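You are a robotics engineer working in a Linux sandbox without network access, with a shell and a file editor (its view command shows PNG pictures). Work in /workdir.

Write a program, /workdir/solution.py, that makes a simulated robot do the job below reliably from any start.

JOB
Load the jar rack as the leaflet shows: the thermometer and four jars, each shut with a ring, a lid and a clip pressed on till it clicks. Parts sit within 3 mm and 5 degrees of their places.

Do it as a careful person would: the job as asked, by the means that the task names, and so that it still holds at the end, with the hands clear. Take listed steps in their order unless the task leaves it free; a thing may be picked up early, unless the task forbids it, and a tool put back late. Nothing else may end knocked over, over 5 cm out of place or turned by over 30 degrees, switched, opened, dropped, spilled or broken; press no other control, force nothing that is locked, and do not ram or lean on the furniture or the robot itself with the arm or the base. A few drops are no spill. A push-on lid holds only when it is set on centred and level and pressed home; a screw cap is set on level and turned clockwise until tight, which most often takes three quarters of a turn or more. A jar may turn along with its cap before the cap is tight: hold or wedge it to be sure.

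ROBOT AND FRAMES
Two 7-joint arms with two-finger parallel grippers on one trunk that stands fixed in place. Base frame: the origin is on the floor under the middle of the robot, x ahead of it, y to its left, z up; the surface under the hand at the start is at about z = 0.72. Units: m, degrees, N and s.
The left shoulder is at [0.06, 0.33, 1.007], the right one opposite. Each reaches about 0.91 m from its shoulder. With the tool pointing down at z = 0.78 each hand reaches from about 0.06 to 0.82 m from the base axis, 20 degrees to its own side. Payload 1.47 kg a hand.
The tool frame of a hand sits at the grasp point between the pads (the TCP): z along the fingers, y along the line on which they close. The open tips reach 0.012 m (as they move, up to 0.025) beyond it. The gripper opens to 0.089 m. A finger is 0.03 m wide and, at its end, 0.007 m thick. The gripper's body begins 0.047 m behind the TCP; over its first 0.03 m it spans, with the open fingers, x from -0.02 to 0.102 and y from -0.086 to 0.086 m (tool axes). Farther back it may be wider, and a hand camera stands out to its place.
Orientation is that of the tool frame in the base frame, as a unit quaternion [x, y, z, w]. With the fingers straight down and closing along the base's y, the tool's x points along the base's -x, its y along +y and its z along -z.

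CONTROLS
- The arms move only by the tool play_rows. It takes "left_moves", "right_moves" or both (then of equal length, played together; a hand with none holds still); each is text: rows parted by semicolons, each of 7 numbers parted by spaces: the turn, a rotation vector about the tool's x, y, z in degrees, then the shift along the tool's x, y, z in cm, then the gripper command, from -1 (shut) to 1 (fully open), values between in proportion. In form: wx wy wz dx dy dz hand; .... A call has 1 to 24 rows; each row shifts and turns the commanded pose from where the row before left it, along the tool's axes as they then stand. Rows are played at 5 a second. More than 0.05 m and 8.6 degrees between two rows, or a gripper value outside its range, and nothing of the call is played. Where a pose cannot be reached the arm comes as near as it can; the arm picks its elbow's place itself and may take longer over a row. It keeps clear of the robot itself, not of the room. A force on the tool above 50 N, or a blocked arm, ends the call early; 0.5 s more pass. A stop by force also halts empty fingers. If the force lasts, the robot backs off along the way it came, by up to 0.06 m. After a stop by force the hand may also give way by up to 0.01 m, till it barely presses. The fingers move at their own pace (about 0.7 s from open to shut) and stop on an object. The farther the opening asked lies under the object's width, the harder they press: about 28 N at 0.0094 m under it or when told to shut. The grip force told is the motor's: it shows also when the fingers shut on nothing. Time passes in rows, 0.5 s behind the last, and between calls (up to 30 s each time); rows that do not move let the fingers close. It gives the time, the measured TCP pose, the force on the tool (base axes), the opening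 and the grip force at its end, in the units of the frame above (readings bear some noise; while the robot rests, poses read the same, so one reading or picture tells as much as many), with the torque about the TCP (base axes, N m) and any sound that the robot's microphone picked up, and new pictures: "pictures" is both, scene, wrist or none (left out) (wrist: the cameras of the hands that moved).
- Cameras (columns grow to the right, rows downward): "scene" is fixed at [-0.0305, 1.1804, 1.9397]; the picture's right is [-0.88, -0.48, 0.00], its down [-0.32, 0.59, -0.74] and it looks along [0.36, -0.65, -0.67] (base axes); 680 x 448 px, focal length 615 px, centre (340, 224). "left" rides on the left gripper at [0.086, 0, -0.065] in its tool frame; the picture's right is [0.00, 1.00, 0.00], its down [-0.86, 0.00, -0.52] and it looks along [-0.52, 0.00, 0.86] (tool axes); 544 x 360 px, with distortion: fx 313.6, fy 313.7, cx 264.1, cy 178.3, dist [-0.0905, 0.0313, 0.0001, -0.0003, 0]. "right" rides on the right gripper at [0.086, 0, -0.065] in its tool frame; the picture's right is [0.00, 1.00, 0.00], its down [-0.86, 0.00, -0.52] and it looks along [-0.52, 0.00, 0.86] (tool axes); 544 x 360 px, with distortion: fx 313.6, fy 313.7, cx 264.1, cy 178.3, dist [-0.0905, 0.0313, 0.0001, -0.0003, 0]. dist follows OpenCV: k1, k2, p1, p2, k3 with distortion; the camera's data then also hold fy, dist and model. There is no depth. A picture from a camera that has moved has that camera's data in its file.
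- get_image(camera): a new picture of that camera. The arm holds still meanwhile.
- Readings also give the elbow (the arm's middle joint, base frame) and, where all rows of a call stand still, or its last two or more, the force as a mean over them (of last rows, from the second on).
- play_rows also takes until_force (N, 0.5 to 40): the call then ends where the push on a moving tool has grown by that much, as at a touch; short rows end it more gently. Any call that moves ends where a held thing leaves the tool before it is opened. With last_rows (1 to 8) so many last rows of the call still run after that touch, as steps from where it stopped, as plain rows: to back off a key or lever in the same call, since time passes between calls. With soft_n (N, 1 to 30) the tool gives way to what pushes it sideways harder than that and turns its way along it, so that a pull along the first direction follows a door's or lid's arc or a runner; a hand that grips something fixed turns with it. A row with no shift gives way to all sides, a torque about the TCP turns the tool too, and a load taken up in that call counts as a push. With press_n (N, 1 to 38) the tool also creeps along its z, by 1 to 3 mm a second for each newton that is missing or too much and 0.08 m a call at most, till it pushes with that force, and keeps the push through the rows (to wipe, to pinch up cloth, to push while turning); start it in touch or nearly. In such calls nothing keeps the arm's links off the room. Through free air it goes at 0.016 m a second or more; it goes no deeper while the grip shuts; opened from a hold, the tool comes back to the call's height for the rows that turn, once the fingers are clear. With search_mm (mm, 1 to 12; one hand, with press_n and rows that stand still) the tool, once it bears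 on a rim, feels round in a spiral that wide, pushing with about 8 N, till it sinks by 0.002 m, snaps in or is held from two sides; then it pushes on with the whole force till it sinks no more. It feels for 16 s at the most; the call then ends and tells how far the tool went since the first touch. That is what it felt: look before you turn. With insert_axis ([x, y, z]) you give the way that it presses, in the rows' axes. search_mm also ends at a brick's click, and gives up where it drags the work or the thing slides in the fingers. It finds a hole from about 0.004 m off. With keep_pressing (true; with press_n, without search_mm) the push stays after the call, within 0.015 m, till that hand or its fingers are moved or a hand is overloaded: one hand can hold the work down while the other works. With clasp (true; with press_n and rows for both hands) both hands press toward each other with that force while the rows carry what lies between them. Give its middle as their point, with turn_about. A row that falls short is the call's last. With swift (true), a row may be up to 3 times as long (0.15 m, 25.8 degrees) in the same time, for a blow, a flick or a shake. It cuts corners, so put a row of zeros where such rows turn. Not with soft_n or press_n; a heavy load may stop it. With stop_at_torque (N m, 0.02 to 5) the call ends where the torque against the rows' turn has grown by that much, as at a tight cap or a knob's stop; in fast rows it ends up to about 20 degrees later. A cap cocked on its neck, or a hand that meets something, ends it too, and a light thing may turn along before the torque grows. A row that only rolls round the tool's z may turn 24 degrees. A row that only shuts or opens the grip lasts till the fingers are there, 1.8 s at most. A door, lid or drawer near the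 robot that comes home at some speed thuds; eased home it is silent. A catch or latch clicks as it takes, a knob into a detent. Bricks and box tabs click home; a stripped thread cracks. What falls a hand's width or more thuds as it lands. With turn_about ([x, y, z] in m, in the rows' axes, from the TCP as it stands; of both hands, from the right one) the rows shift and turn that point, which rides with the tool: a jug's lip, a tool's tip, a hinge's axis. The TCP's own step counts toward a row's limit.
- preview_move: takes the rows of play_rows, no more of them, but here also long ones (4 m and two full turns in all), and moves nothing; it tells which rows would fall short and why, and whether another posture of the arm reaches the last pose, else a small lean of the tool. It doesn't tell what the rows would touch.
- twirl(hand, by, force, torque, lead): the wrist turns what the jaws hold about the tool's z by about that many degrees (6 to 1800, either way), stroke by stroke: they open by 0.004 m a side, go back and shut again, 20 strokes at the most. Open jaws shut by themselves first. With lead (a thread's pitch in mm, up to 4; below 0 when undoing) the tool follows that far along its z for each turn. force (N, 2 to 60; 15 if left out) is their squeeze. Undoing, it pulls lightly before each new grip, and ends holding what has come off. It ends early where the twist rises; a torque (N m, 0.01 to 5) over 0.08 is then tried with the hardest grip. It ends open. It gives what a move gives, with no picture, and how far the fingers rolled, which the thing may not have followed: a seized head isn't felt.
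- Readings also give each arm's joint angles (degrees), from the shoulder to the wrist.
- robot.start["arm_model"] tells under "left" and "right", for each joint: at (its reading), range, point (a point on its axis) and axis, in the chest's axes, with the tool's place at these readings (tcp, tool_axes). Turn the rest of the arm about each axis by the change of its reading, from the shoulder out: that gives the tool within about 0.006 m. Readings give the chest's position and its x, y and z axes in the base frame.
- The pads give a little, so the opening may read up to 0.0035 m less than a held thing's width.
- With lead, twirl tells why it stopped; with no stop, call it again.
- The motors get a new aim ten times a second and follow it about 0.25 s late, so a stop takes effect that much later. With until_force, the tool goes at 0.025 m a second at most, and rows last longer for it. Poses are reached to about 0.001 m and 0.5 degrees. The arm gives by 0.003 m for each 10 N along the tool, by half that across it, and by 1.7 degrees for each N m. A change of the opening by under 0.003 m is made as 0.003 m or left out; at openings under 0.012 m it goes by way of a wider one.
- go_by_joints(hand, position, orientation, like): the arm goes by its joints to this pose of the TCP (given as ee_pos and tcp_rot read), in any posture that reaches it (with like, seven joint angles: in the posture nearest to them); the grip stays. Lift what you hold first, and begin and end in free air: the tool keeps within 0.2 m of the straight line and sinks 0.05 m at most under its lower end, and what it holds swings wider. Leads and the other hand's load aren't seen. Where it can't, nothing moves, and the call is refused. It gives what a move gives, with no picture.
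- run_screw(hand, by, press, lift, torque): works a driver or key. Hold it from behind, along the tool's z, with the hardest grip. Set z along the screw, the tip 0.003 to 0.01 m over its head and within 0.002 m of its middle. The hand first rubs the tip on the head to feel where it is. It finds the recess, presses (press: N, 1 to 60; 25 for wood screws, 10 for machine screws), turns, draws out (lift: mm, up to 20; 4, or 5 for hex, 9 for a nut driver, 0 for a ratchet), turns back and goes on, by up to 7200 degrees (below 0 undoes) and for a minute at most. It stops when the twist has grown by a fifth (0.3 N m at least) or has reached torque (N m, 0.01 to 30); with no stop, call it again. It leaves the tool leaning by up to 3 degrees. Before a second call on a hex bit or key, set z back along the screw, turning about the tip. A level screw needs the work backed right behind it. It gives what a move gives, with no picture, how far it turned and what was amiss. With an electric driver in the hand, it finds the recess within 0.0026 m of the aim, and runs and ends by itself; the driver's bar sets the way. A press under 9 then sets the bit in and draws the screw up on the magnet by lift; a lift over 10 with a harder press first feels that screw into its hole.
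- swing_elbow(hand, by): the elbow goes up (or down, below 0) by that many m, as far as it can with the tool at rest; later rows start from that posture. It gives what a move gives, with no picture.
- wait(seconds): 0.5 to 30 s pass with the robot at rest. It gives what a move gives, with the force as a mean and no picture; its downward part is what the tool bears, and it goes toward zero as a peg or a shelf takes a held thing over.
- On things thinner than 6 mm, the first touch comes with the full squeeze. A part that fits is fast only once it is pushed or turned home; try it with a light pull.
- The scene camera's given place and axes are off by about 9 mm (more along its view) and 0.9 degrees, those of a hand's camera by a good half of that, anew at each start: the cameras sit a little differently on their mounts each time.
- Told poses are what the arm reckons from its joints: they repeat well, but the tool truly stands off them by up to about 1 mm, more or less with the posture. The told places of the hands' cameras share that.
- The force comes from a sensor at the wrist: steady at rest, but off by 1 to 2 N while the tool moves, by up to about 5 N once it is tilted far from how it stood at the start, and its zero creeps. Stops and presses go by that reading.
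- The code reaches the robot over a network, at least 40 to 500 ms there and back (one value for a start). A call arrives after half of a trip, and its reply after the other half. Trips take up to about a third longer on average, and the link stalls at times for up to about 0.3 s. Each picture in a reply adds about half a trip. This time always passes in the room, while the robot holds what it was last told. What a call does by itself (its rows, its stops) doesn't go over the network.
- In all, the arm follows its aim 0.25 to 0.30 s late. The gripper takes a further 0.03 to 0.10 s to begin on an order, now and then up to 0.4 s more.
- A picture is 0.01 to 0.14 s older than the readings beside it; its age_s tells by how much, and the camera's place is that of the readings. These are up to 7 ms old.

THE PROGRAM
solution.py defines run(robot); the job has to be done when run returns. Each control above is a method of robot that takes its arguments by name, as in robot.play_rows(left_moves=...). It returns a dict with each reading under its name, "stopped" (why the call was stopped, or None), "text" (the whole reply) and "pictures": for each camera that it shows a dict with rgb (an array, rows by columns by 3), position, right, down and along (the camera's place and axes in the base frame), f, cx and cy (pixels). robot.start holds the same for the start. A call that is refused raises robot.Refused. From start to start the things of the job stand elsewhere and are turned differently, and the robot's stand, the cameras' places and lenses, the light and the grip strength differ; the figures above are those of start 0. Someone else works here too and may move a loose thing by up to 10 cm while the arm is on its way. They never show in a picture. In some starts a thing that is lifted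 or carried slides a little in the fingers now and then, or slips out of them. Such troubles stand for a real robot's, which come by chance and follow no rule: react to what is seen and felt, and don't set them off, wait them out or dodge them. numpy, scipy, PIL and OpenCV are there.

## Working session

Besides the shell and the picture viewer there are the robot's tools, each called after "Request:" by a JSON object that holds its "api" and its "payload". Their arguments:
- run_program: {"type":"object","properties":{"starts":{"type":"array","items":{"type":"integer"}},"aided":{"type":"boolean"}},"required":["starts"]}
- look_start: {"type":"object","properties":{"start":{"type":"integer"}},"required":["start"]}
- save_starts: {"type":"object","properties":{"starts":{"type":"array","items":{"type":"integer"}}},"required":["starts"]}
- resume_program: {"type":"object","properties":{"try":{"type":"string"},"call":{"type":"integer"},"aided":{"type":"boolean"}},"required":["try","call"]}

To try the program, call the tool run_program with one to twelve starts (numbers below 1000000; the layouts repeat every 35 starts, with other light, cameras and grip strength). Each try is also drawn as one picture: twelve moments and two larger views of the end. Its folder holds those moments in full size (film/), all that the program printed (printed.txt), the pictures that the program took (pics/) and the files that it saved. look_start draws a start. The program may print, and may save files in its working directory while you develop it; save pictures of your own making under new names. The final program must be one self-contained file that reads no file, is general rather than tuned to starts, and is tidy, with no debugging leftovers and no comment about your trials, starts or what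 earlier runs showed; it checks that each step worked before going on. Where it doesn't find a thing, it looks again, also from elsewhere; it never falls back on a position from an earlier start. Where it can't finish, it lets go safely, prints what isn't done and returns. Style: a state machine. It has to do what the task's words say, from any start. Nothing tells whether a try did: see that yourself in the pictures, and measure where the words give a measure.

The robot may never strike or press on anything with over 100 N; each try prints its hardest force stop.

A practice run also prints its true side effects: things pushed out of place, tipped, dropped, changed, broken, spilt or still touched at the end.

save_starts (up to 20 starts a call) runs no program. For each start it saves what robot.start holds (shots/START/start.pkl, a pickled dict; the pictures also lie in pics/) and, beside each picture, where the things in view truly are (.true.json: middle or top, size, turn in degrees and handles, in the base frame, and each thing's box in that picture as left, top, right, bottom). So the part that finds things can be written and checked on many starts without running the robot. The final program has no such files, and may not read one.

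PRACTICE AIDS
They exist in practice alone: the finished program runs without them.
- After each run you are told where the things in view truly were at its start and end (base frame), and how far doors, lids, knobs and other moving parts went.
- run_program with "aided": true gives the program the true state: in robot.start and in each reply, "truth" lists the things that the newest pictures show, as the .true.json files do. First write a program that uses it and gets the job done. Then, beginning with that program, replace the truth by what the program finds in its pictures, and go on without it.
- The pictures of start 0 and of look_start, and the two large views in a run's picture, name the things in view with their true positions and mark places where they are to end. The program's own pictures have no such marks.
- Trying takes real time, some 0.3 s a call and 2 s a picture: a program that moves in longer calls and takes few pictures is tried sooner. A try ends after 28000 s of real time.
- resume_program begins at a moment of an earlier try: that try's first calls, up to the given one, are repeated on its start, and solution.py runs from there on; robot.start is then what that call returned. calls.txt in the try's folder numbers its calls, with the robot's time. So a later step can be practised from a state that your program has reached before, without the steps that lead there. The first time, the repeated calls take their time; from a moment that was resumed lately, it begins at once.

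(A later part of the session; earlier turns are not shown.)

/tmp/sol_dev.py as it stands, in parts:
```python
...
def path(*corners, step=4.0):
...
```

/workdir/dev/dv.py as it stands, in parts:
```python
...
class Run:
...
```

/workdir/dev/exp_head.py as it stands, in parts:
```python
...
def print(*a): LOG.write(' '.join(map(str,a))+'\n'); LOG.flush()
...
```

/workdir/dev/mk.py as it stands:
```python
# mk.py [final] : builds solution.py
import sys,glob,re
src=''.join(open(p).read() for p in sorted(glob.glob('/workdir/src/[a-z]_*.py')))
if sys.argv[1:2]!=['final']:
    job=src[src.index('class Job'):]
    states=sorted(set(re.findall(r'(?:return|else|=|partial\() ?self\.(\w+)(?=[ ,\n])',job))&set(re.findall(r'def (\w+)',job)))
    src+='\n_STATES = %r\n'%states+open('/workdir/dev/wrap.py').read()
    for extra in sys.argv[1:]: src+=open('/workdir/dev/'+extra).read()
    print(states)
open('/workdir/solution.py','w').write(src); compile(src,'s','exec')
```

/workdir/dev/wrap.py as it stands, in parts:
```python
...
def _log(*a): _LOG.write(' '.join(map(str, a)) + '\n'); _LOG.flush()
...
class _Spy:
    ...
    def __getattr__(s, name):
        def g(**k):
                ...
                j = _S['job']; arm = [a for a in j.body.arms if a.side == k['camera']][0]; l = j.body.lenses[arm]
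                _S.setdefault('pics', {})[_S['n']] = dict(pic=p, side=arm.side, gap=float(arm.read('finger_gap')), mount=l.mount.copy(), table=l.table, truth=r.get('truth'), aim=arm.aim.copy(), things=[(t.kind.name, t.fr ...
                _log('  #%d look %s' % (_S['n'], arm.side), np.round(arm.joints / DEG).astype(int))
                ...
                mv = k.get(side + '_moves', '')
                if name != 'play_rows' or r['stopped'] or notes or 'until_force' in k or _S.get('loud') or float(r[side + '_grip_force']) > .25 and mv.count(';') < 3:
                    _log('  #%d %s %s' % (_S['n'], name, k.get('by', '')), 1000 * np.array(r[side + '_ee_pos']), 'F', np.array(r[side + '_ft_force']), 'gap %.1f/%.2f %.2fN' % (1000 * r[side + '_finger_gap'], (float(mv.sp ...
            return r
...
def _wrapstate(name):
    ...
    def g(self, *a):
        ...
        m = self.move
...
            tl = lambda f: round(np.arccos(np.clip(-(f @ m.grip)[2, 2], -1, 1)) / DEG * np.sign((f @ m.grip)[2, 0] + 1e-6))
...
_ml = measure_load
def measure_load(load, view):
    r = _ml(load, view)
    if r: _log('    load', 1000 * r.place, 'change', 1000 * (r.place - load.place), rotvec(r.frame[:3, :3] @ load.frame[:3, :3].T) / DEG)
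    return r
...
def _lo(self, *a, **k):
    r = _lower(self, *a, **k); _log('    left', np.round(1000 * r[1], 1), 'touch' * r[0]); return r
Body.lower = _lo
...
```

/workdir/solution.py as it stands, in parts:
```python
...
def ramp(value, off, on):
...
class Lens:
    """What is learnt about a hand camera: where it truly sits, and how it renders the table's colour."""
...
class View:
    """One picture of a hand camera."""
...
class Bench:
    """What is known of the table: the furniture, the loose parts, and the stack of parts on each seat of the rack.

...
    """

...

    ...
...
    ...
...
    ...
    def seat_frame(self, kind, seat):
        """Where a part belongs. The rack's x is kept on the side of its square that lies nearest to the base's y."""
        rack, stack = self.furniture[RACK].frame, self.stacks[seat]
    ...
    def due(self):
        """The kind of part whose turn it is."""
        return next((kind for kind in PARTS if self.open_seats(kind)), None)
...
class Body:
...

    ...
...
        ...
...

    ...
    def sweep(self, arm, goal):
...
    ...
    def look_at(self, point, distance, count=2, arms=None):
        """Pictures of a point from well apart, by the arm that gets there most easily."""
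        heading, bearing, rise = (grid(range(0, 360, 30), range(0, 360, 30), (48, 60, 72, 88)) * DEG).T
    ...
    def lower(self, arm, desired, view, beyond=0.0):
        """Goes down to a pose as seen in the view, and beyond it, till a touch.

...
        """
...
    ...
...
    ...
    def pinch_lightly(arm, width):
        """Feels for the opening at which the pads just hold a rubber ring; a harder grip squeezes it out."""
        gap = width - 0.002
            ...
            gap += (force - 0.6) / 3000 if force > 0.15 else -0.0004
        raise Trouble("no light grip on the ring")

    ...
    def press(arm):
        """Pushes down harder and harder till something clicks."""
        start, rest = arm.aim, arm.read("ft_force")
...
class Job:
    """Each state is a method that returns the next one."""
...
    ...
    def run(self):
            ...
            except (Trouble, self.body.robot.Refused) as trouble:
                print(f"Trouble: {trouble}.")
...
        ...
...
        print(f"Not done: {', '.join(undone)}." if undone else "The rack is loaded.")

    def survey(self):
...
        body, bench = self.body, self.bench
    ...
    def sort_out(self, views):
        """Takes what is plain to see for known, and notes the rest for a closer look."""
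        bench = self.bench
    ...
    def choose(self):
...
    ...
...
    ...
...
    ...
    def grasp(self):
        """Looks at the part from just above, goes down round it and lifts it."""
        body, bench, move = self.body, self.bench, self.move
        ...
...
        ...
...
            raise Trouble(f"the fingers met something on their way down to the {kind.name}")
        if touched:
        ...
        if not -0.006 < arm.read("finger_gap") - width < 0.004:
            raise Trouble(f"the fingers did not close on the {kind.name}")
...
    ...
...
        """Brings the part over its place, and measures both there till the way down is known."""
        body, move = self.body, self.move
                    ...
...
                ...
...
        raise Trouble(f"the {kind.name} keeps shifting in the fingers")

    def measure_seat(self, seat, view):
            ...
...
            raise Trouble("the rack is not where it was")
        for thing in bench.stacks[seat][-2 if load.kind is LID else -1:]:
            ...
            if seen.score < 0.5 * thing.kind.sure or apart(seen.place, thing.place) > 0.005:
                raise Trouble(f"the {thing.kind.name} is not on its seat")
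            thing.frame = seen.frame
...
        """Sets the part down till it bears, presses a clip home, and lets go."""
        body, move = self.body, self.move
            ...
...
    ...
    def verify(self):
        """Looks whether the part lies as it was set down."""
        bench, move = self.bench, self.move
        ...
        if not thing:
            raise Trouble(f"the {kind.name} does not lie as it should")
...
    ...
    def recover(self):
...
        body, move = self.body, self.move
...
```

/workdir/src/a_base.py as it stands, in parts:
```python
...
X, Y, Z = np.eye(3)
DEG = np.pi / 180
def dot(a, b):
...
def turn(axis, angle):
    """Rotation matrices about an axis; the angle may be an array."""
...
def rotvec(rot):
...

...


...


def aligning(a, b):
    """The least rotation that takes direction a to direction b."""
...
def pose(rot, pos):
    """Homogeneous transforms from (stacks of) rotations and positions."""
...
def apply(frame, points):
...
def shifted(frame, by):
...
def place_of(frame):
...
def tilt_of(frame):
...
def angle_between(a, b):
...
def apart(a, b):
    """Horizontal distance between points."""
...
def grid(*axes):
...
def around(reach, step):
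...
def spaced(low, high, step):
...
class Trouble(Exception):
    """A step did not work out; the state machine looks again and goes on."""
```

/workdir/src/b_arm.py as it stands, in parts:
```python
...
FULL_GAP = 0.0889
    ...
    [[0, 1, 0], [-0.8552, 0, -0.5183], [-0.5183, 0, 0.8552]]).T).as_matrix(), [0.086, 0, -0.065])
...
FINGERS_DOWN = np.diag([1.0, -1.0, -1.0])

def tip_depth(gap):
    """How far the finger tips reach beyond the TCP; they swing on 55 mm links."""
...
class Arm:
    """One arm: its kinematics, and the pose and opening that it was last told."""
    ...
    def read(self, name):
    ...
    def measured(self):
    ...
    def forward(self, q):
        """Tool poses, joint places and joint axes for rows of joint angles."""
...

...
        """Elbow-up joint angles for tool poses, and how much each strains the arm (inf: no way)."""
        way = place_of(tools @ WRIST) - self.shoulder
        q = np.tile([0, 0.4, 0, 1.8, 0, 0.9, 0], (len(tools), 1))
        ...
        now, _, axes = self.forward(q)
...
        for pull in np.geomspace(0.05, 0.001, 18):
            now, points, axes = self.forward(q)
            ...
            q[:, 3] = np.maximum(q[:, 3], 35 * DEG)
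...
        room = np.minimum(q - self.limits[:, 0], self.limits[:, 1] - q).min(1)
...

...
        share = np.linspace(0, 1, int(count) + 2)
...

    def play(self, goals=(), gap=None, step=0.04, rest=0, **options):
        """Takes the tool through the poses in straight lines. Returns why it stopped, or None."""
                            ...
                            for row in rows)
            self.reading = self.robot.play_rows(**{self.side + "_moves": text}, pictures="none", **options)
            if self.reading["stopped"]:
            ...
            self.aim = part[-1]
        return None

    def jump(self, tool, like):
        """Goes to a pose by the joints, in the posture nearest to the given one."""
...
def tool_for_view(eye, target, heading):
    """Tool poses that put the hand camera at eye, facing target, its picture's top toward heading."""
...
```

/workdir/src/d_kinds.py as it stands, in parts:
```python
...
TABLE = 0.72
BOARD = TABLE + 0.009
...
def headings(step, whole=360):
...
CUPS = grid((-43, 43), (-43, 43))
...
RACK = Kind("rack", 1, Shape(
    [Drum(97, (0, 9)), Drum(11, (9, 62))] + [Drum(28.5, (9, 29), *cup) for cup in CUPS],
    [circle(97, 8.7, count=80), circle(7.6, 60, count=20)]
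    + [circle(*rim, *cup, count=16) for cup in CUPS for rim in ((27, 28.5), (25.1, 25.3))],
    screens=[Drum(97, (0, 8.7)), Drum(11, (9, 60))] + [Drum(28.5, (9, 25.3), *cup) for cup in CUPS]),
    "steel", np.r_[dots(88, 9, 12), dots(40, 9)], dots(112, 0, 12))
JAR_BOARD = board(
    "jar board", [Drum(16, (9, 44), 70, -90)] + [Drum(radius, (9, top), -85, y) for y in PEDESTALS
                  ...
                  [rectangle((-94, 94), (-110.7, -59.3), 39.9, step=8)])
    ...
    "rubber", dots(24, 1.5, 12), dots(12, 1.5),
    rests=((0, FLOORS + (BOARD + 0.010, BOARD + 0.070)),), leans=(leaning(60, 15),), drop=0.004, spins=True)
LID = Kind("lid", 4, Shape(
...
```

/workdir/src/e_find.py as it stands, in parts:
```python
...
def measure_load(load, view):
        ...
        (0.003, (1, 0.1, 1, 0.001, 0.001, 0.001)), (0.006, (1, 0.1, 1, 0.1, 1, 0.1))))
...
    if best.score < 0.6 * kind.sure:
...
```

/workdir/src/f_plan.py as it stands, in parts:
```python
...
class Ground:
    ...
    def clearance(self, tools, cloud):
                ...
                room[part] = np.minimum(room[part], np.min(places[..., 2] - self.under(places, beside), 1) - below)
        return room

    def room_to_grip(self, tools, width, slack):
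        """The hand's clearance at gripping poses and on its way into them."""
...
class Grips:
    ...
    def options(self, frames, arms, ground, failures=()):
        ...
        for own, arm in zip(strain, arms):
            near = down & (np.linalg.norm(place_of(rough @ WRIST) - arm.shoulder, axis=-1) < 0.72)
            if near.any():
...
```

View /workdir/out/a.png

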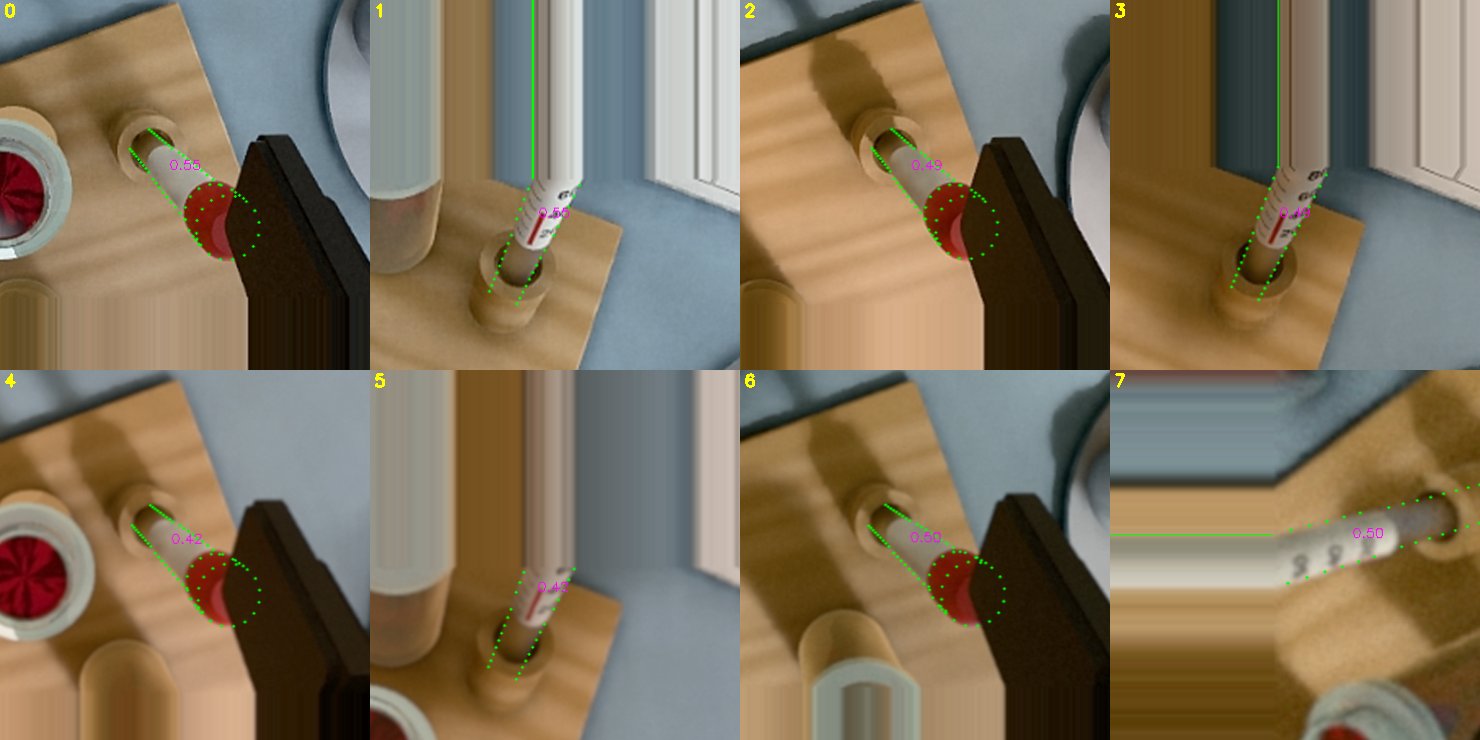

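```bash
cd /workdir; python - <<'E'
def sub(p,a,b):
    s=open(p).read(); assert a in s,a; open(p,'w').write(s.replace(a,b))
sub('src/d_kinds.py','spins=True, sure=0.4)','spins=True)')
sub('src/b_arm.py','''    def play(self, goals''','''    def route(self, goal):
        """Poses on the way to a goal. The wrist goes straight, and the tool turns about the vertical whichever
        way round the joints allow, so that what is upright at both ends stays upright between them."""
        turns = self.forward(np.linspace(self.joints, self.solve(goal[None])[0][0], 30))[0][:, :3, :3]
        swept = rotvec(turns[1:] @ np.swapaxes(turns[:-1], 1, 2))[:, 2].sum()
        change = goal[:3, :3] @ self.aim[:3, :3].T
        spin = swept + wrapped(spin_of(change) - swept)
        lean = rotvec(turn(Z, -spin) @ change)
        count = max(np.hypot(spin, np.linalg.norm(lean)) / (7.5 * DEG), np.linalg.norm(place_of(goal - self.aim)) / 0.03)
        share = np.linspace(0, 1, int(count) + 2)
        wrists = np.linspace(place_of(self.aim @ WRIST), place_of(goal @ WRIST), len(share))
        return pose(turn(Z, share * spin) @ turn(lean, share) @ self.aim[:3, :3], wrists) @ np.linalg.inv(WRIST)

    def play(self, goals''')
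sub('src/b_arm.py','''FINGERS_DOWN =''','''WRIST = pose(np.eye(3), [0, 0, -0.25])
FINGERS_DOWN =''')
sub('src/b_arm.py','''place_of(tools) - 0.25 * tools[:, :3, 2] - self.shoulder''','''place_of(tools @ WRIST) - self.shoulder''')
sub('src/b_arm.py','''            spin = np.swapaxes(now[:, :3, :3], 1, 2) @ tools[:, :3, :3]
            q[:, 6] = (np.arctan2(spin[:, 1, 0] - spin[:, 0, 1], spin[:, 0, 0] + spin[:, 1, 1])
                       * np.sign(np.sum(axes[:, 6] * now[:, :3, 2], 1)))''','''            q[:, 6] = spin_of(np.linalg.inv(now) @ tools) * np.sign(dot(axes[:, 6], now[:, :3, 2]))''')
sub('src/b_arm.py','''    def solve(self, tools, seed=None):''','''    def solve(self, tools):''')
s=open('src/b_arm.py').read()
a=s.index('        if seed is None:\n            way'); b=s.index('        for pull in')
blk=s[a:b].split('\n')
new=[l[4:] for l in blk[1:blk.index('        else:')]]
s=s[:a]+'\n'.join(new)+'\n'+s[b:]
s=s.replace('''        if seed is None:
            q[:, 6] = (q[:, 6] + np.pi) % (2 * np.pi) - np.pi''','''        q[:, 6] = wrapped(q[:, 6])''')
open('src/b_arm.py','w').write(s)
sub('src/a_base.py','''def aligning(a, b):''','''def wrapped(angle):
    return (angle + np.pi) % (2 * np.pi) - np.pi


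def spin_of(rot):
    """The part of a rotation that is about z."""
    return np.arctan2(rot[..., 1, 0] - rot[..., 0, 1], rot[..., 0, 0] + rot[..., 1, 1])


def aligning(a, b):''')
sub('src/f_plan.py','np.linalg.norm(place_of(rough) - 0.25 * rough[..., :3, 2] - arm.shoulder, axis=-1)','np.linalg.norm(place_of(rough @ WRIST) - arm.shoulder, axis=-1)')
sub('src/e_find.py','''    best = turned if turned.score > (1.1 if kind.spins else 1.0) * slid.score else slid''','''    best = turned if turned.score > (1.25 if kind in (JAR, RING, LID) else 1.0) * slid.score else slid''')
E
cat > src/g_job.py <<'E'


# ---------------------------------------------------------------- what is where

SEAT_HEIGHTS = {JAR: 0.049, RING: 0.0805, LID: 0.089, CLIP: 0.090, THERMOMETER: 0.078}
TUBE = len(CUPS)
JAR_TOP = BOARD + 0.08


class Bench:
    """What is known of the table: the furniture, the loose parts, and the stack of parts on each seat of the rack.

    Hints are where parts may be. One with a score was glimpsed there; one without is a place to search round.
    """

    def __init__(self):
        self.furniture, self.loose, self.hints = {}, [], []
        self.stacks = [[] for _ in range(TUBE + 1)]
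        self.clutter = TABLE + 0.28

    @property
    def seated(self):
        return sum(self.stacks, [])

    @property
    def things(self):
        return [*self.furniture.values(), *self.loose, *self.seated]

    def others(self, thing):
        return [other for other in self.things if other is not thing]

    def ground(self, without=None):
        return Ground(self.clutter, self.others(without) + [hint for hint in self.hints if hint.score])

    def airspace(self):
        """The ground for free moves: while jars are loose, one may have been put anywhere."""
        floor = JAR_TOP if self.furniture and self.due is JAR else TABLE
        return Ground(np.maximum(self.ground().height, floor))

    def missing(self, kind):
        return kind.count - sum(thing.kind is kind for thing in self.things)

    def suspect(self, kind, place):
        self.hints.insert(0, Thing(kind, pose(np.eye(3), (*place[:2], BOARD))))

    def weed(self):
        """Drops the hints that known parts account for."""
        self.hints = [hint for hint in self.hints if self.missing(hint.kind) and not (
            hint.score and any(np.linalg.norm(hint.place - thing.place) < 0.02 for thing in self.loose))]

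    def seat_frame(self, kind, seat):
        """Where a part belongs. The rack's x is kept on the side of its square that lies nearest to the base's y."""
        rack, stack = self.furniture[RACK].frame, self.stacks[seat]
        middle = apply(rack, np.c_[np.r_[CUPS, [[0, 0]]] / 1000, np.zeros(TUBE + 1)])[seat]
        if stack:
            middle = stack[-1 if kind is CLIP else 0].place
        return pose(rack[:3, :3], (*middle[:2], TABLE + SEAT_HEIGHTS[kind]))

    def open_seats(self, kind):
        level, seats = (0, [TUBE]) if kind is THERMOMETER else (PARTS.index(kind), range(TUBE))
        return {seat: self.seat_frame(kind, seat) for seat in seats if len(self.stacks[seat]) == level}

    @property
    def due(self):
        """The kind of part whose turn it is."""
        return next((kind for kind in PARTS if self.open_seats(kind)), None)

    def adopt(self, thing, views):
        """Notes a part that was found: as seated if it lies on an open seat, or else as loose."""
        for seat, frame in self.open_seats(thing.kind).items():
            if np.linalg.norm(thing.place - place_of(frame)) < 0.01:
                seated = lies_at(thing.kind, frame, views, self.things, SEATED)
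                if seated:
                    return self.stacks[seat].append(seated)
        return self.loose.append(thing)

    def move_rack(self, frame):
        rack = self.furniture[RACK]
        frame = nearest_turn(frame, 90, rack.frame[:3, 0])
        for thing in self.seated:
            thing.frame = frame @ np.linalg.inv(rack.frame) @ thing.frame
        rack.frame = frame


# ---------------------------------------------------------------- moving and looking

TOUCH = 4.0
SEATED = 0.0025
SURVEY_SPOTS = (((0.52, 0.33, 1.21), (0.62, 0.28, TABLE), 0), ((0.76, 0.33, 1.20), (0.68, 0.28, TABLE), 0),
                ((0.66, 0.06, 1.20), (0.69, 0.08, TABLE), -15))


def nearest_turn(frame, step, heading):
    """The frame, turned about its z by the multiple of a step that brings its x nearest to a heading."""
    return max(frame @ pose(headings(step), 0 * Z), key=lambda option: option[:3, 0] @ heading)


def hovering(tool):
    return shifted(backed_off(tool), (HOVER - 0.02) * Z)


class Body:
    """Both arms with their cameras. One works while the other is parked; the load is posed in the tool's frame."""

    def __init__(self, robot, bench):
        self.robot, self.bench = robot, bench
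        self.arms = [Arm(robot, side) for side in ("left", "right")]
        self.lenses = {arm: Lens() for arm in self.arms}
        self.parked = set()
        self.load = None

    def play(self, arm, *goals, **options):
        """As Arm.play, but a stop is trouble, unless it is the touch that was asked for."""
        stopped = arm.play(goals, **options)
        if stopped and "left the tool" in stopped:
            self.lose_load(arm)
        if stopped and "until_force" not in options:
            raise Trouble(f"a move was {stopped}")
        return bool(stopped)

    def lose_load(self, arm):
        kind, self.load = self.load.kind, None
        self.bench.suspect(kind, place_of(arm.measured))
        raise Trouble(f"the {kind.name} slipped out of the fingers")

    def park(self, arm):
        if arm not in self.parked:
            self.sweep(arm, pose(turn(Z, arm.outward * 40 * DEG) @ FINGERS_DOWN, (0.32, arm.outward * 0.56, 1.10)))
            self.parked.add(arm)

    def travel(self, arm, goal):
        for other in self.arms:
            if other is not arm:
                self.park(other)
        self.parked.discard(arm)
        self.sweep(arm, goal)

    def sweep(self, arm, goal):
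        """Takes the tool to a pose, high enough over everything on the way."""
        way = arm.route(goal)
        points = [part[0] for part in hand_cloud(arm.gap, 0.0)]
        points += [apply(self.load.frame, self.load.kind.shape.skin)] if self.load else []
        need = -self.bench.airspace().clearance(way, [(np.concatenate(points), 0.02, 0.02)])
        steps = np.arange(len(way))
        lift = np.maximum(need - 0.02 * np.abs(steps - steps[:, None]), 0).max(1) * (len(way) > 2)
        self.play(arm, *shifted(way, lift[:, None] * Z)[int(lift[0] < 0.002):], goal, step=0.048, rest=1)
        posture = arm.solve(goal[None])[0]
        droop = arm.forward(posture)[1][0, 3, 2] - arm.read("elbow")[2]
        if droop > 0.03:
            arm.reading = self.robot.swing_elbow(hand=arm.side, by=float(droop))
        if np.linalg.norm(place_of(arm.measured - goal)) > 0.006 or angle_between(arm.measured, goal) > 3 * DEG:
            above = shifted(goal, max(TABLE + 0.3 - goal[2, 3], 0) * Z)
            arm.play([shifted(arm.aim, place_of(above - goal))])
            arm.jump(above, posture[0])
            self.play(arm, goal, rest=1)

    def look(self, arm):
        picture = self.robot.get_image(camera=arm.side)["pictures"][arm.side]
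        return View(picture, self.lenses[arm], float(arm.read("finger_gap")))

    def look_at(self, point, distance, count=2, arms=None):
        """Pictures of a point from well apart, by the arm that gets there most easily."""
        heading, bearing, rise = (grid(range(0, 360, 30), range(0, 360, 30), (48, 60, 72, 88)) * DEG).T
        ways = np.c_[np.cos(rise) * np.cos(bearing), np.cos(rise) * np.sin(bearing), np.sin(rise)]
        tools = tool_for_view(point + distance * ways, point, heading)
        ground, airspace = self.bench.ground(), self.bench.airspace()
        sight = point + 0.01 * Z + np.arange(0.05, distance, 0.01)[:, None] * ways[:, None]
        cost = 0.1 * np.sum(ground.under(sight, 0.009) > sight[..., 2], 1) + np.abs(rise - 60 * DEG)
        cost += 1 + tools[:, 2, 2]
        cost[airspace.clearance(tools, [(part[0], 0.02, 0.015) for part in hand_cloud(FULL_GAP, 0.0)]) < 0] = np.inf
        options = {arm: ground.strain(arm, tools) for arm in arms or self.arms}
        arm = min(options, key=lambda arm: np.sort(cost + options[arm][1])[8] + 0.3 * (arm in self.parked))
        (q, strain), views = options[arm], []
        for _ in range(count):
            total = cost + strain + 0.4 * np.abs(q - arm.joints).max(1)
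            if not np.isfinite(total.min()):
                break
            self.travel(arm, tools[np.argmin(total)])
            views.append(self.look(arm))
            cost = cost + 4 * ramp(ways @ ways[np.argmin(total)], np.cos(50 * DEG), 1)
        return views

    def lower(self, arm, desired, view, beyond=0.0):
        """Goes down to a pose as seen in the view, and beyond it, till a touch.

        Returns whether there was a touch, and the height that is left over the pose.
        """
        goal = pose(arm.aim[:3, :3] @ view.tool[:3, :3].T @ desired[:3, :3], place_of(desired + arm.aim - view.tool))
        entry = backed_off(goal)
        self.play(arm, shifted(entry, (arm.aim[2, 3] - entry[2, 3]) * Z), rest=1)
        sag = arm.aim[2, 3] - arm.measured[2, 3]
        creep = [backed_off(goal, by) for by in spaced(-beyond, 0.006, 0.002)[::-1]]
        touched = self.play(arm, entry, *creep, step=0.01, until_force=TOUCH)
        return touched, arm.measured[2, 3] + sag - goal[2, 3]

    def rise(self, arm):
        self.play(arm, backed_off(arm.aim), hovering(arm.aim), step=0.015, rest=1)

    def open_round(self, arm, tool, width):
        """Opens the fingers round a thing as widely as is handy and as there is room for."""
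        ground = self.bench.ground()
        slack = next((slack for slack in SLACKS if ground.room_to_grip(tool[None], width, slack)[0] > 0), SLACKS[-1])
        arm.play(gap=width + 2 * slack, rest=1)

    def let_go(self, arm, width):
        self.load = None
        self.open_round(arm, arm.aim, width)
        self.rise(arm)
        arm.play(gap=FULL_GAP, rest=1)

    @staticmethod
    def pinch_lightly(arm, width):
        """Feels for the opening at which the pads just hold a rubber ring; a harder grip squeezes it out."""
        gap = width - 0.002
        for _ in range(7):
            arm.play(gap=gap, rest=2)
            force = arm.read("grip_force")
            if 0.3 < force < 0.95:
                return
            arm.play(gap=gap + 0.006)
            gap += (force - 0.6) / 3000 if force > 0.15 else -0.0004
        raise Trouble("no light grip on the ring")

    @staticmethod
    def press(arm):
        """Pushes down harder and harder till something clicks."""
        start, rest = arm.aim, arm.read("ft_force")
        for _ in range(8):
            stopped = arm.play([shifted(arm.aim, -0.004 * Z)], step=0.002)
            clicked = "snap" in arm.reading["text"]
            if clicked or stopped or np.linalg.norm(arm.read("ft_force") - rest) > 36:
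                break
        arm.play([shifted(start, (arm.measured[2, 3] - start[2, 3]) * Z)], step=0.005, rest=1)
        return clicked


# ---------------------------------------------------------------- the state machine

class Job:
    """Each state is a method that returns the next one."""
    MOST_TROUBLES, MOST_MOVES, MOST_SURVEYS = 40, 70, 7

    def __init__(self, robot):
        self.bench = Bench()
        self.body = Body(robot, self.bench)
        self.move, self.failures, self.combed = None, [], set()
        self.troubles = self.streak = self.moves = self.surveys = 0

    def run(self):
        state = self.survey
        while state:
            try:
                state = state()
            except (Trouble, self.body.robot.Refused) as trouble:
                print(f"Trouble: {trouble}.")
                self.troubles, self.streak = self.troubles + 1, self.streak + 1
                state = self.recover if self.troubles < self.MOST_TROUBLES + 5 else None
        undone = [kind.name for kind in PARTS if sum(part.kind is kind for part in self.bench.seated) < kind.count]
        print(f"Not done: {', '.join(undone)}." if undone else "The rack is loaded.")

    def survey(self):
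        """Looks over the whole table from high up, each time from a little elsewhere."""
        body, bench = self.body, self.bench
        if self.surveys == self.MOST_SURVEYS:
            return self.finish
        aside = 0.03 * (self.surveys % 4) * np.array([-1, (-1) ** self.surveys, 0])
        self.surveys, self.streak = self.surveys + 1, 0
        views, close_ups = {arm: [] for arm in body.arms}, {}
        for arm, lens in body.lenses.items():
            mirror = np.array([1, arm.outward, 1])
            for eye, target, heading in SURVEY_SPOTS:
                body.travel(arm, tool_for_view(eye * mirror + aside, target * mirror, heading * arm.outward * DEG))
                views[arm].append(body.look(arm))
            if not bench.furniture:
                arm.play(gap=0.03, rest=2)
                close_ups[arm] = [views[arm][-1], body.look(arm)]
                arm.play(gap=FULL_GAP)
                learn_table(lens, views[arm])
                find_mount(lens, close_ups[arm])
        high, furniture = sum(views.values(), []), {}
        for kind in FURNITURE:
            furniture[kind] = find_furniture(kind, high, furniture.values())
        if any(thing.score < kind.sure for kind, thing in furniture.items()):
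            return self.survey
        if bench.furniture:
            bench.move_rack(furniture.pop(RACK).frame)
        else:
            furniture[RACK].frame = nearest_turn(furniture[RACK].frame, 90, Y)
        bench.furniture.update(furniture)
        bench.loose, bench.hints, bench.clutter = [], [], TABLE + 0.15
        for arm in reversed(close_ups):
            around_rack = body.look_at(bench.furniture[RACK].place, 0.33, 3, [arm])
            calibrate(body.lenses[arm], close_ups[arm], views[arm] + around_rack,
                      [bench.furniture[kind] for kind in (RACK, JAR_BOARD, LID_BOARD)])
        return partial(self.sort_out, high)

    def sort_out(self, views):
        """Takes what is plain to see for known, and notes the rest for a closer look."""
        bench = self.bench
        for kind in filter(bench.missing, PARTS):
            for thing in find_parts(kind, Planes(views, (0.62, 0), (0.33, 0.66)), bench.things)[:2 * kind.count + 1]:
                plain = kind.spins and tilt_of(thing.frame) < 0.01 and thing.score > 1.3 * kind.sure
                if plain and bench.missing(kind) and apart(thing.place, bench.furniture[RACK].place) > 0.1:
                    bench.loose.append(thing)
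                else:
                    bench.hints.append(thing)
        bench.weed()
        bench.clutter = find_clutter(views, bench.things + bench.hints)
        return self.choose

    def choose(self):
        """Picks the next part, its grip and where it goes; or else, where to look."""
        bench, kind = self.bench, self.bench.due
        bench.weed()
        if kind is None or self.troubles >= self.MOST_TROUBLES or self.moves >= self.MOST_MOVES:
            return self.finish
        if self.streak >= 4:
            return self.survey
        hint = next((hint for hint in bench.hints if hint.kind is kind), None)
        if hint:
            return partial(self.inspect, hint)
        things = [thing for thing in bench.loose if thing.kind is kind]
        self.move = things and plan_move(things, bench.open_seats(kind), self.body.arms, bench.ground, self.failures)
        if self.move:
            self.moves += 1
            return self.grasp
        if things and bench.hints:
            return partial(self.inspect, bench.hints[0])
        return self.comb if bench.missing(kind) and (kind, self.surveys) not in self.combed else self.survey

    def comb(self):
        """Lays out a search from close by, starting at the board that the missing kind came on."""
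        bench, kind = self.bench, self.bench.due
        self.combed.add((kind, self.surveys))
        home = bench.furniture[LID_BOARD if kind in (LID, CLIP) else JAR_BOARD].frame
        spots = apply(home, grid((-0.09, 0.09), (-0.13, 0.08), [0]))
        spots = np.r_[spots, grid((0.4, 0.6, 0.8), around(0.5, 0.25), [0])[:15 * (self.surveys > 1)]]
        for spot in sorted(spots, key=lambda spot: -apart(spot, apply(home, -0.1 * Y[None])[0])):
            bench.suspect(kind, spot)
        return self.choose

    def inspect(self, hint):
        """Takes a close look at a place where a part may be."""
        bench, kind = self.bench, hint.kind
        views = self.body.look_at(hint.place, 0.2 if hint.score else 0.27)
        bench.hints.remove(hint)
        reach = 0.03 if hint.score else 0.15
        found = views and find_parts(kind, Planes(views, hint.place, (reach, reach)), bench.things)
        if not hint.score:
            bench.hints[:0] = found[:bench.missing(kind) + 1]
        elif found:
            thing = refit(kind, found[0].frame, views, bench.things, tips=[0] if kind.spins else TIPS)
            if thing.score > kind.sure * (1 if kind.spins or self.combed else 1.3):
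                bench.adopt(thing, views)
        return self.choose

    def grasp(self):
        """Looks at the part from just above, goes down round it and lifts it."""
        body, bench, move = self.body, self.bench, self.move
        arm, kind, width = move.arm, move.thing.kind, move.hold.width / 1000
        body.travel(arm, hovering(move.source @ move.grip))
        view = body.look(arm)
        bench.loose.remove(move.thing)
        bench.suspect(kind, move.thing.place)
        seen = narrow(kind, move.source[None], [view], 0.004, FLAT * looseness(kind), bench.things)
        if seen.score < 0.8 * kind.sure or apart(seen.place, move.thing.place) > 0.006:
            raise Trouble(f"the {kind.name} is not where it was")
        move.source = spun_like(seen, move.source)
        tool = move.source @ move.grip
        self.failures.append(tool)
        body.open_round(arm, tool, width)
        tight = bench.ground().room_to_grip(tool[None], width, SLACKS[-1])[0] < 0.002
        touched, left = body.lower(arm, tool, view, beyond=0.005 * tight)
        if left > 0.003:
            raise Trouble(f"the fingers met something on their way down to the {kind.name}")
        if touched:
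            body.play(arm, shifted(arm.aim, (tip_depth(width) - tip_depth(arm.gap) + 0.0007) * Z))
        if kind is RING:
            body.pinch_lightly(arm, width)
        else:
            arm.play(gap=max(width - 0.0095, 0), rest=2)
        if not -0.006 < arm.read("finger_gap") - width < 0.004:
            raise Trouble(f"the fingers did not close on the {kind.name}")
        bench.hints.pop(0)
        body.load = Thing(kind, np.linalg.inv(move.grip))
        body.rise(arm)
        self.failures.pop()
        return self.carry

    def carry(self, tries=2):
        """Brings the part over its place, and measures both there till the way down is known."""
        body, move = self.body, self.move
        arm, kind = move.arm, move.thing.kind
        tool = tool_for_load(body.load, shifted(move.target, kind.drop * Z), move.target @ move.grip)
        for _ in range(4):
            body.travel(arm, hovering(tool))
            view = body.look(arm)
            load = measure_load(body.load, view)
            if not load:
                self.bench.suspect(kind, move.thing.place)
                if arm.read("grip_force") < 5:
                    body.lose_load(arm)
                raise Trouble(f"the {kind.name} sits awry in the fingers")
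            body.load = load
            if move.seat is not None:
                self.measure_seat(move.seat, view)
                move.target = nearest_turn(self.bench.seat_frame(kind, move.seat), 180, move.target[:3, 0])
            former, tool = tool, tool_for_load(load, shifted(move.target, kind.drop * Z), tool)
            if apart(place_of(tool), place_of(former)) < 0.005 and angle_between(tool, former) < 4 * DEG:
                return partial(self.put, tool, view, tries)
        raise Trouble(f"the {kind.name} keeps shifting in the fingers")

    def measure_seat(self, seat, view):
        bench, load = self.bench, self.body.load
        held = [Thing(load.kind, view.tool @ load.frame)]
        rack = bench.furniture[RACK]
        seen = narrow(RACK, rack.frame[None], [view], 0.004, FLAT * looseness(RACK), bench.others(rack) + held)
        if seen.score > 0.6 * RACK.sure:
            bench.move_rack(seen.frame)
        elif not bench.stacks[seat]:
            self.streak += 4
            raise Trouble("the rack is not where it was")
        for thing in bench.stacks[seat][-2 if load.kind is LID else -1:]:
            seen = narrow(thing.kind, thing.frame[None], [view], 0.003, FLAT * looseness(thing.kind),
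                          bench.others(thing) + held)
            if seen.score < 0.5 * thing.kind.sure or apart(seen.place, thing.place) > 0.005:
                raise Trouble(f"the {thing.kind.name} is not on its seat")
            thing.frame = seen.frame

    def put(self, tool, view, tries):
        """Sets the part down till it bears, presses a clip home, and lets go."""
        body, move = self.body, self.move
        arm, kind = move.arm, move.thing.kind
        left = body.lower(arm, tool, view, beyond=0.0 if kind.drop else 0.006)[1]
        snaps = kind is CLIP and move.seat is not None
        if left > (0.005 if snaps else 0.003) or snaps and not body.press(arm):
            body.rise(arm)
            if tries > 1:
                return partial(self.carry, tries - 1)
            self.failures.append(tool)
            raise Trouble(f"the {kind.name} did not go home")
        self.bench.suspect(kind, place_of(move.target))
        body.let_go(arm, move.hold.width / 1000)
        return self.verify

    def verify(self):
        """Looks whether the part lies as it was set down."""
        bench, move = self.bench, self.move
        kind, view = move.thing.kind, self.body.look(move.arm)
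        thing = lies_at(kind, move.target, [view], bench.things, 0.01 if move.seat is None else SEATED)
        if not thing:
            raise Trouble(f"the {kind.name} does not lie as it should")
        bench.hints.pop(0)
        (bench.loose if move.seat is None else bench.stacks[move.seat]).append(thing)
        self.streak = 0
        return self.choose

    def recover(self):
        """Sets down what the hand holds where it came from, and gets clear."""
        body, move = self.body, self.move
        if body.load:
            tool = tool_for_load(body.load, move.source, move.source @ move.grip)
            body.travel(move.arm, hovering(tool))
            body.lower(move.arm, tool, body.look(move.arm), beyond=0.006)
            self.bench.suspect(body.load.kind, place_of(move.source))
        if move and move.arm.gap < FULL_GAP:
            body.let_go(move.arm, move.hold.width / 1000)
        return self.choose if self.bench.furniture else self.survey

    def finish(self):
        for arm in self.body.arms:
            self.body.park(arm)


def run(robot):
    Job(robot).run()
E
python - <<'E'
def sub(p,a,b):
    s=open(p).read(); assert a in s,a; open(p,'w').write(s.replace(a,b))
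sub('src/e_find.py','''        raise Trouble(f"the {kind.name} is not in the hand")''','''        return None''')
sub('dev/wrap.py','''    r = _ml(load, view); _log(''','''    r = _ml(load, view)
    if r: _log(''')
sub('dev/wrap.py','''/ DEG); return r
_lower''','''/ DEG)
    return r
_lower''')
sub('dev/wrap.py',"np.round(1000 * r, 1)","np.round(1000 * r[1], 1), 'touch' * r[0]")
sub('dev/wrap.py',"if name == 'choose' and m:","if name == 'choose' and m and r == self.grasp:")
sub('dev/mk.py',"partial\\() ?self","partial\\() ?self")
E
python dev/mk.py; python -m pyflakes solution.py 2>/dev/null | head
```

```text
['carry', 'choose', 'comb', 'finish', 'grasp', 'inspect', 'put', 'recover', 'sort_out', 'survey', 'verify']
```

```bash
cd /workdir; cat > dev/ed.py <<'E'
def sub(p,a,b):
    p='/workdir/'+p; s=open(p).read(); assert s.count(a)==1,(s.count(a),a); open(p,'w').write(s.replace(a,b))
E
python - <<'E'
import sys; sys.path.insert(0,'dev'); from ed import sub
sub('src/g_job.py','''            if not load:
                self.bench.suspect(kind, move.thing.place)
                if arm.read("grip_force") < 5:
                    body.lose_load(arm)
                raise Trouble(f"the {kind.name} sits awry in the fingers")
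''','''            if arm.read("finger_gap") < move.hold.width / 1000 - 0.007:
                body.lose_load(arm)
            if not load:
                raise Trouble(f"the {kind.name} is not to be seen in the fingers")
''')
E
python dev/mk.py
```

```text
['carry', 'choose', 'comb', 'finish', 'grasp', 'inspect', 'put', 'recover', 'sort_out', 'survey', 'verify']
```

Request:
{"api": "run_program", "payload": {"starts": [35,43,42,36], "aided": true}}

```text
start 35: the program ran to its end; ended at 2144 s after 942 calls; force stops 0; side effects: none; picture: runs/019_start35/film.png
truly, at the start (base frame, m): jar rack middle [0.65, -0.006, 0.751], turned -94.0 degrees; cherry jar middle [0.623, 0.398, 0.769], turned -139.0 degrees; rubber sealing ring middle [0.537, 0.375, 0.74], turned -90.0 degrees; glass jar lid middle [0.577, -0.172, 0.737], turned -90.0 degrees; cherry jar middle [0.622, 0.28, 0.769], turned -90.0 degrees; rubber sealing ring middle [0.537, 0.312, 0.74], turned -90.0 degrees; glass jar lid middle [0.577, -0.257, 0.737], turned -90.0 degrees; cherry jar middle [0.707, 0.337, 0.769], turned 170.0 degrees; rubber sealing ring middle [0.537, 0.249, 0.74], turned -90.0 degrees; glass jar lid middle [0.667, -0.172, 0.737], turned -90.0 degrees; cherry jar middle [0.707, 0.254, 0.769], turned -111.0 degrees; rubber sealing ring middle [0.537, 0.186, 0.74], turned -90.0 degrees; glass jar lid middle [0.667, -0.257, 0.737], turned -90.0 degrees; preserving thermometer middle [0.692, 0.19, 0.798], turned -90.0 degrees; spring clip middle [0.513, -0.31, 0.735], turned -145.0 degrees; spring clip middle [0.759, -0.351, 0.733], turned 88.0 degrees
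truly, at the end (base frame, m): jar rack middle [0.65, -0.006, 0.751], turned -94.0 degrees; cherry jar middle [0.604, -0.045, 0.769], turned -1.0 degrees; rubber sealing ring middle [0.537, 0.375, 0.74], turned -90.0 degrees; glass jar lid middle [0.577, -0.172, 0.737], turned -90.0 degrees; cherry jar middle [0.697, 0.033, 0.769], turned -104.0 degrees; rubber sealing ring middle [0.537, 0.312, 0.74], turned -90.0 degrees; glass jar lid middle [0.577, -0.257, 0.737], turned -90.0 degrees; cherry jar middle [0.69, -0.052, 0.769], turned 138.0 degrees; rubber sealing ring middle [0.537, 0.249, 0.74], turned -90.0 degrees; glass jar lid middle [0.667, -0.172, 0.737], turned -90.0 degrees; cherry jar middle [0.721, 0.473, 0.746], turned -23.0 degrees; rubber sealing ring middle [0.537, 0.186, 0.74], turned -90.0 degrees; glass jar lid middle [0.667, -0.257, 0.737], turned -90.0 degrees; preserving thermometer middle [0.692, 0.19, 0.798], turned -90.0 degrees; spring clip middle [0.513, -0.31, 0.735], turned -145.0 degrees; spring clip middle [0.759, -0.351, 0.733], turned 88.0 degrees
Trouble: the jar did not go home.
Trouble: the jar did not go home.
Trouble: the jar did not go home.
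Trouble: the jar did not go home.
Trouble: the jar did not go home.
Trouble: the jar did not go home.
Trouble: the jar did not go home.
Trouble: the jar did not go home.
Trouble: the fingers did not close on the jar.
Trouble: the jar did not go home.
Trouble: the jar did not go home.
Trouble: the jar did not go home.
Trouble: the jar did not go home.
Trouble: the jar did not go home.
Trouble: the jar did not go home.
Trouble: the jar did not go home.
Trouble: the jar did not go home.
Trouble: the jar did not go home.
Trouble: the jar did not go home.
Trouble: the jar did not go home.
Trouble: the jar did not go home.
Trouble: the jar did not go home.
Trouble: the jar did not go home.
Trouble: the jar is not where it was.
Trouble: the jar is not where it was.
Trouble: the jar is not where it was.
Trouble: the jar is not where it was.
Trouble: the jar is not where it was.
Trouble: the jar is not where it was.
Trouble: the rack is not where it was.
Not done: jar, ring, lid, clip, thermometer.

start 43: the program ran to its end; ended at 2058 s after 784 calls; force stops 0; side effects: none; picture: runs/019_start43/film.png
truly, at the start (base frame, m): jar rack middle [0.645, 0.074, 0.751], turned -94.0 degrees; cherry jar middle [0.633, 0.439, 0.769], turned -173.0 degrees; rubber sealing ring middle [0.537, 0.425, 0.74], turned -90.0 degrees; glass jar lid middle [0.577, -0.122, 0.737], turned -90.0 degrees; cherry jar middle [0.626, 0.298, 0.769], turned -136.0 degrees; rubber sealing ring middle [0.537, 0.362, 0.74], turned -90.0 degrees; glass jar lid middle [0.577, -0.207, 0.737], turned -90.0 degrees; cherry jar middle [0.722, 0.437, 0.769], turned -36.0 degrees; rubber sealing ring middle [0.537, 0.299, 0.74], turned -90.0 degrees; glass jar lid middle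 [0.667, -0.122, 0.737], turned -90.0 degrees; cherry jar middle [0.812, 0.319, 0.745], turned -79.0 degrees; rubber sealing ring middle [0.537, 0.236, 0.74], turned -90.0 degrees; glass jar lid middle [0.658, -0.198, 0.737], turned 5.0 degrees; preserving thermometer middle [0.692, 0.24, 0.798], turned -90.0 degrees; spring clip middle [0.481, -0.29, 0.731], turned -41.0 degrees; spring clip middle [0.764, -0.158, 0.741], turned -178.0 degrees
truly, at the end (base frame, m): jar rack middle [0.645, 0.074, 0.751], turned -94.0 degrees; cherry jar middle [0.605, 0.121, 0.769], turned -3.0 degrees; rubber sealing ring middle [0.537, 0.425, 0.74], turned -90.0 degrees; glass jar lid middle [0.577, -0.122, 0.737], turned -90.0 degrees; cherry jar middle [0.684, 0.028, 0.769], turned -151.0 degrees; rubber sealing ring middle [0.537, 0.362, 0.74], turned -90.0 degrees; glass jar lid middle [0.577, -0.207, 0.737], turned -90.0 degrees; cherry jar middle [0.69, 0.116, 0.769], turned -65.0 degrees; rubber sealing ring middle [0.537, 0.299, 0.74], turned -90.0 degrees; glass jar lid middle [0.667, -0.122, 0.737], turned -90.0 degrees; cherry jar middle [0.431, -0.148, 0.746], turned 139.0 degrees; rubber sealing ring middle [0.537, 0.236, 0.74], turned -90.0 degrees; glass jar lid middle [0.658, -0.198, 0.737], turned 5.0 degrees; preserving thermometer middle [0.692, 0.24, 0.798], turned -90.0 degrees; spring clip middle [0.481, -0.29, 0.731], turned -41.0 degrees; spring clip middle [0.764, -0.158, 0.741], turned -178.0 degrees
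Trouble: the jar does not lie as it should.
Trouble: the jar is not where it was.
Trouble: the jar did not go home.
Trouble: the jar did not go home.
Trouble: the jar did not go home.
Trouble: the jar did not go home.
Trouble: the jar is not to be seen in the fingers.
Trouble: the jar did not go home.
Trouble: the jar is not where it was.
Trouble: the jar is not where it was.
Trouble: the jar is not where it was.
Not done: jar, ring, lid, clip, thermometer.

start 42: the program ran to its end; ended at 866 s after 401 calls; force stops 0; side effects: none; picture: runs/019_start42/film.png
truly, at the start (base frame, m): jar rack middle [0.748, -0.057, 0.751], turned -87.0 degrees; cherry jar middle [0.682, -0.451, 0.769], turned 44.0 degrees; rubber sealing ring middle [0.763, -0.425, 0.74], turned 90.0 degrees; glass jar lid middle [0.723, 0.122, 0.737], turned 90.0 degrees; cherry jar middle [0.683, -0.288, 0.769], turned -45.0 degrees; rubber sealing ring middle [0.763, -0.362, 0.74], turned 90.0 degrees; glass jar lid middle [0.723, 0.207, 0.737], turned 90.0 degrees; cherry jar middle [0.593, -0.415, 0.769], turned 90.0 degrees; rubber sealing ring middle [0.763, -0.299, 0.74], turned 90.0 degrees; glass jar lid middle [0.633, 0.122, 0.737], turned 90.0 degrees; cherry jar middle [0.554, -0.332, 0.769], turned 113.0 degrees; rubber sealing ring middle [0.763, -0.236, 0.74], turned 90.0 degrees; glass jar lid middle [0.542, 0.269, 0.736], turned 3.0 degrees; preserving thermometer middle [0.608, -0.24, 0.798], turned 90.0 degrees; spring clip middle [0.819, 0.28, 0.732], turned -90.0 degrees; spring clip middle [0.653, 0.202, 0.735], turned 77.0 degrees
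truly, at the end (base frame, m): jar rack middle [0.748, -0.057, 0.751], turned -87.0 degrees; cherry jar middle [0.708, -0.102, 0.769], turned 77.0 degrees; rubber sealing ring middle [0.789, -0.012, 0.8], turned 49.0 degrees; glass jar lid middle [0.723, 0.122, 0.737], turned 90.0 degrees; cherry jar middle [0.793, -0.097, 0.769], turned -27.0 degrees; rubber sealing ring middle [0.793, -0.097, 0.8], turned 139.0 degrees; glass jar lid middle [0.723, 0.207, 0.737], turned 90.0 degrees; cherry jar middle [0.789, -0.011, 0.769], turned -117.0 degrees; rubber sealing ring middle [0.702, -0.016, 0.8], turned 63.0 degrees; glass jar lid middle [0.632, 0.122, 0.737], turned 80.0 degrees; cherry jar middle [0.702, -0.017, 0.769], turned 133.0 degrees; rubber sealing ring middle [0.708, -0.102, 0.8], turned 22.0 degrees; glass jar lid middle [0.542, 0.269, 0.736], turned 3.0 degrees; preserving thermometer middle [0.608, -0.24, 0.798], turned 90.0 degrees; spring clip middle [0.819, 0.28, 0.732], turned -90.0 degrees; spring clip middle [0.653, 0.202, 0.735], turned 77.0 degrees
Trouble: no light grip on the ring.
Trouble: the jar is not on its seat.
Trouble: the jar is not on its seat.
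Trouble: the jar is not on its seat.
Trouble: the jar is not on its seat.
Not done: lid, clip, thermometer.

start 36: the program ran to its end; ended at 2205 s after 865 calls; force stops 0; side effects: none; picture: runs/019_start36/film.png
truly, at the start (base frame, m): jar rack middle [0.603, 0.063, 0.751], turned -7.0 degrees; cherry jar middle [0.622, 0.415, 0.769], turned -90.0 degrees; rubber sealing ring middle [0.537, 0.425, 0.74], turned -90.0 degrees; glass jar lid middle [0.575, -0.123, 0.737], turned -89.0 degrees; cherry jar middle [0.622, 0.33, 0.769], turned -90.0 degrees; rubber sealing ring middle [0.537, 0.362, 0.74], turned -90.0 degrees; glass jar lid middle [0.502, -0.185, 0.737], turned -62.0 degrees; cherry jar middle [0.732, 0.453, 0.769], turned -142.0 degrees; rubber sealing ring middle [0.537, 0.299, 0.74], turned -90.0 degrees; glass jar lid middle [0.735, -0.119, 0.737], turned 106.0 degrees; cherry jar middle [0.815, 0.33, 0.746], turned -76.0 degrees; rubber sealing ring middle [0.537, 0.236, 0.74], turned -90.0 degrees; glass jar lid middle [0.766, -0.264, 0.734], turned -8.0 degrees; preserving thermometer middle [0.692, 0.24, 0.798], turned -90.0 degrees; spring clip middle [0.489, -0.27, 0.733], turned -36.0 degrees; spring clip middle [0.6, -0.295, 0.753], turned -89.0 degrees
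truly, at the end (base frame, m): jar rack middle [0.603, 0.063, 0.751], turned -7.0 degrees; cherry jar middle [0.565, 0.11, 0.769], turned 173.0 degrees; glass jar lid middle [0.575, -0.123, 0.737], turned -89.0 degrees; cherry jar middle [0.651, 0.102, 0.769], turned -172.0 degrees; rubber sealing ring middle [0.537, 0.362, 0.74], turned -90.0 degrees; glass jar lid middle [0.502, -0.185, 0.737], turned -62.0 degrees; cherry jar middle [0.641, 0.015, 0.769], turned -180.0 degrees; rubber sealing ring middle [0.537, 0.299, 0.74], turned -90.0 degrees; glass jar lid middle [0.735, -0.119, 0.737], turned 106.0 degrees; cherry jar middle [0.405, -0.134, 0.746], turned -15.0 degrees; rubber sealing ring middle [0.537, 0.236, 0.74], turned -90.0 degrees; glass jar lid middle [0.766, -0.264, 0.734], turned -8.0 degrees; preserving thermometer middle [0.692, 0.24, 0.798], turned -90.0 degrees; spring clip middle [0.489, -0.27, 0.733], turned -36.0 degrees; spring clip middle [0.6, -0.295, 0.753], turned -89.0 degrees; spring clip middle [0.575, -0.352, 0.735], turned 170.0 degrees
Trouble: the jar did not go home.
Trouble: the jar did not go home.
Trouble: the jar did not go home.
Trouble: the jar is not where it was.
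Trouble: the jar is not where it was.
Trouble: the jar is not where it was.
Trouble: the jar is not where it was.
Trouble: the jar is not where it was.
Trouble: the jar is not where it was.
Trouble: the jar is not where it was.
Trouble: the jar is not where it was.
Trouble: the jar is not where it was.
Trouble: the jar is not where it was.
Trouble: the jar is not where it was.
Trouble: the jar is not where it was.
Trouble: the jar is not where it was.
Not done: jar, ring, lid, clip, thermometer.
```

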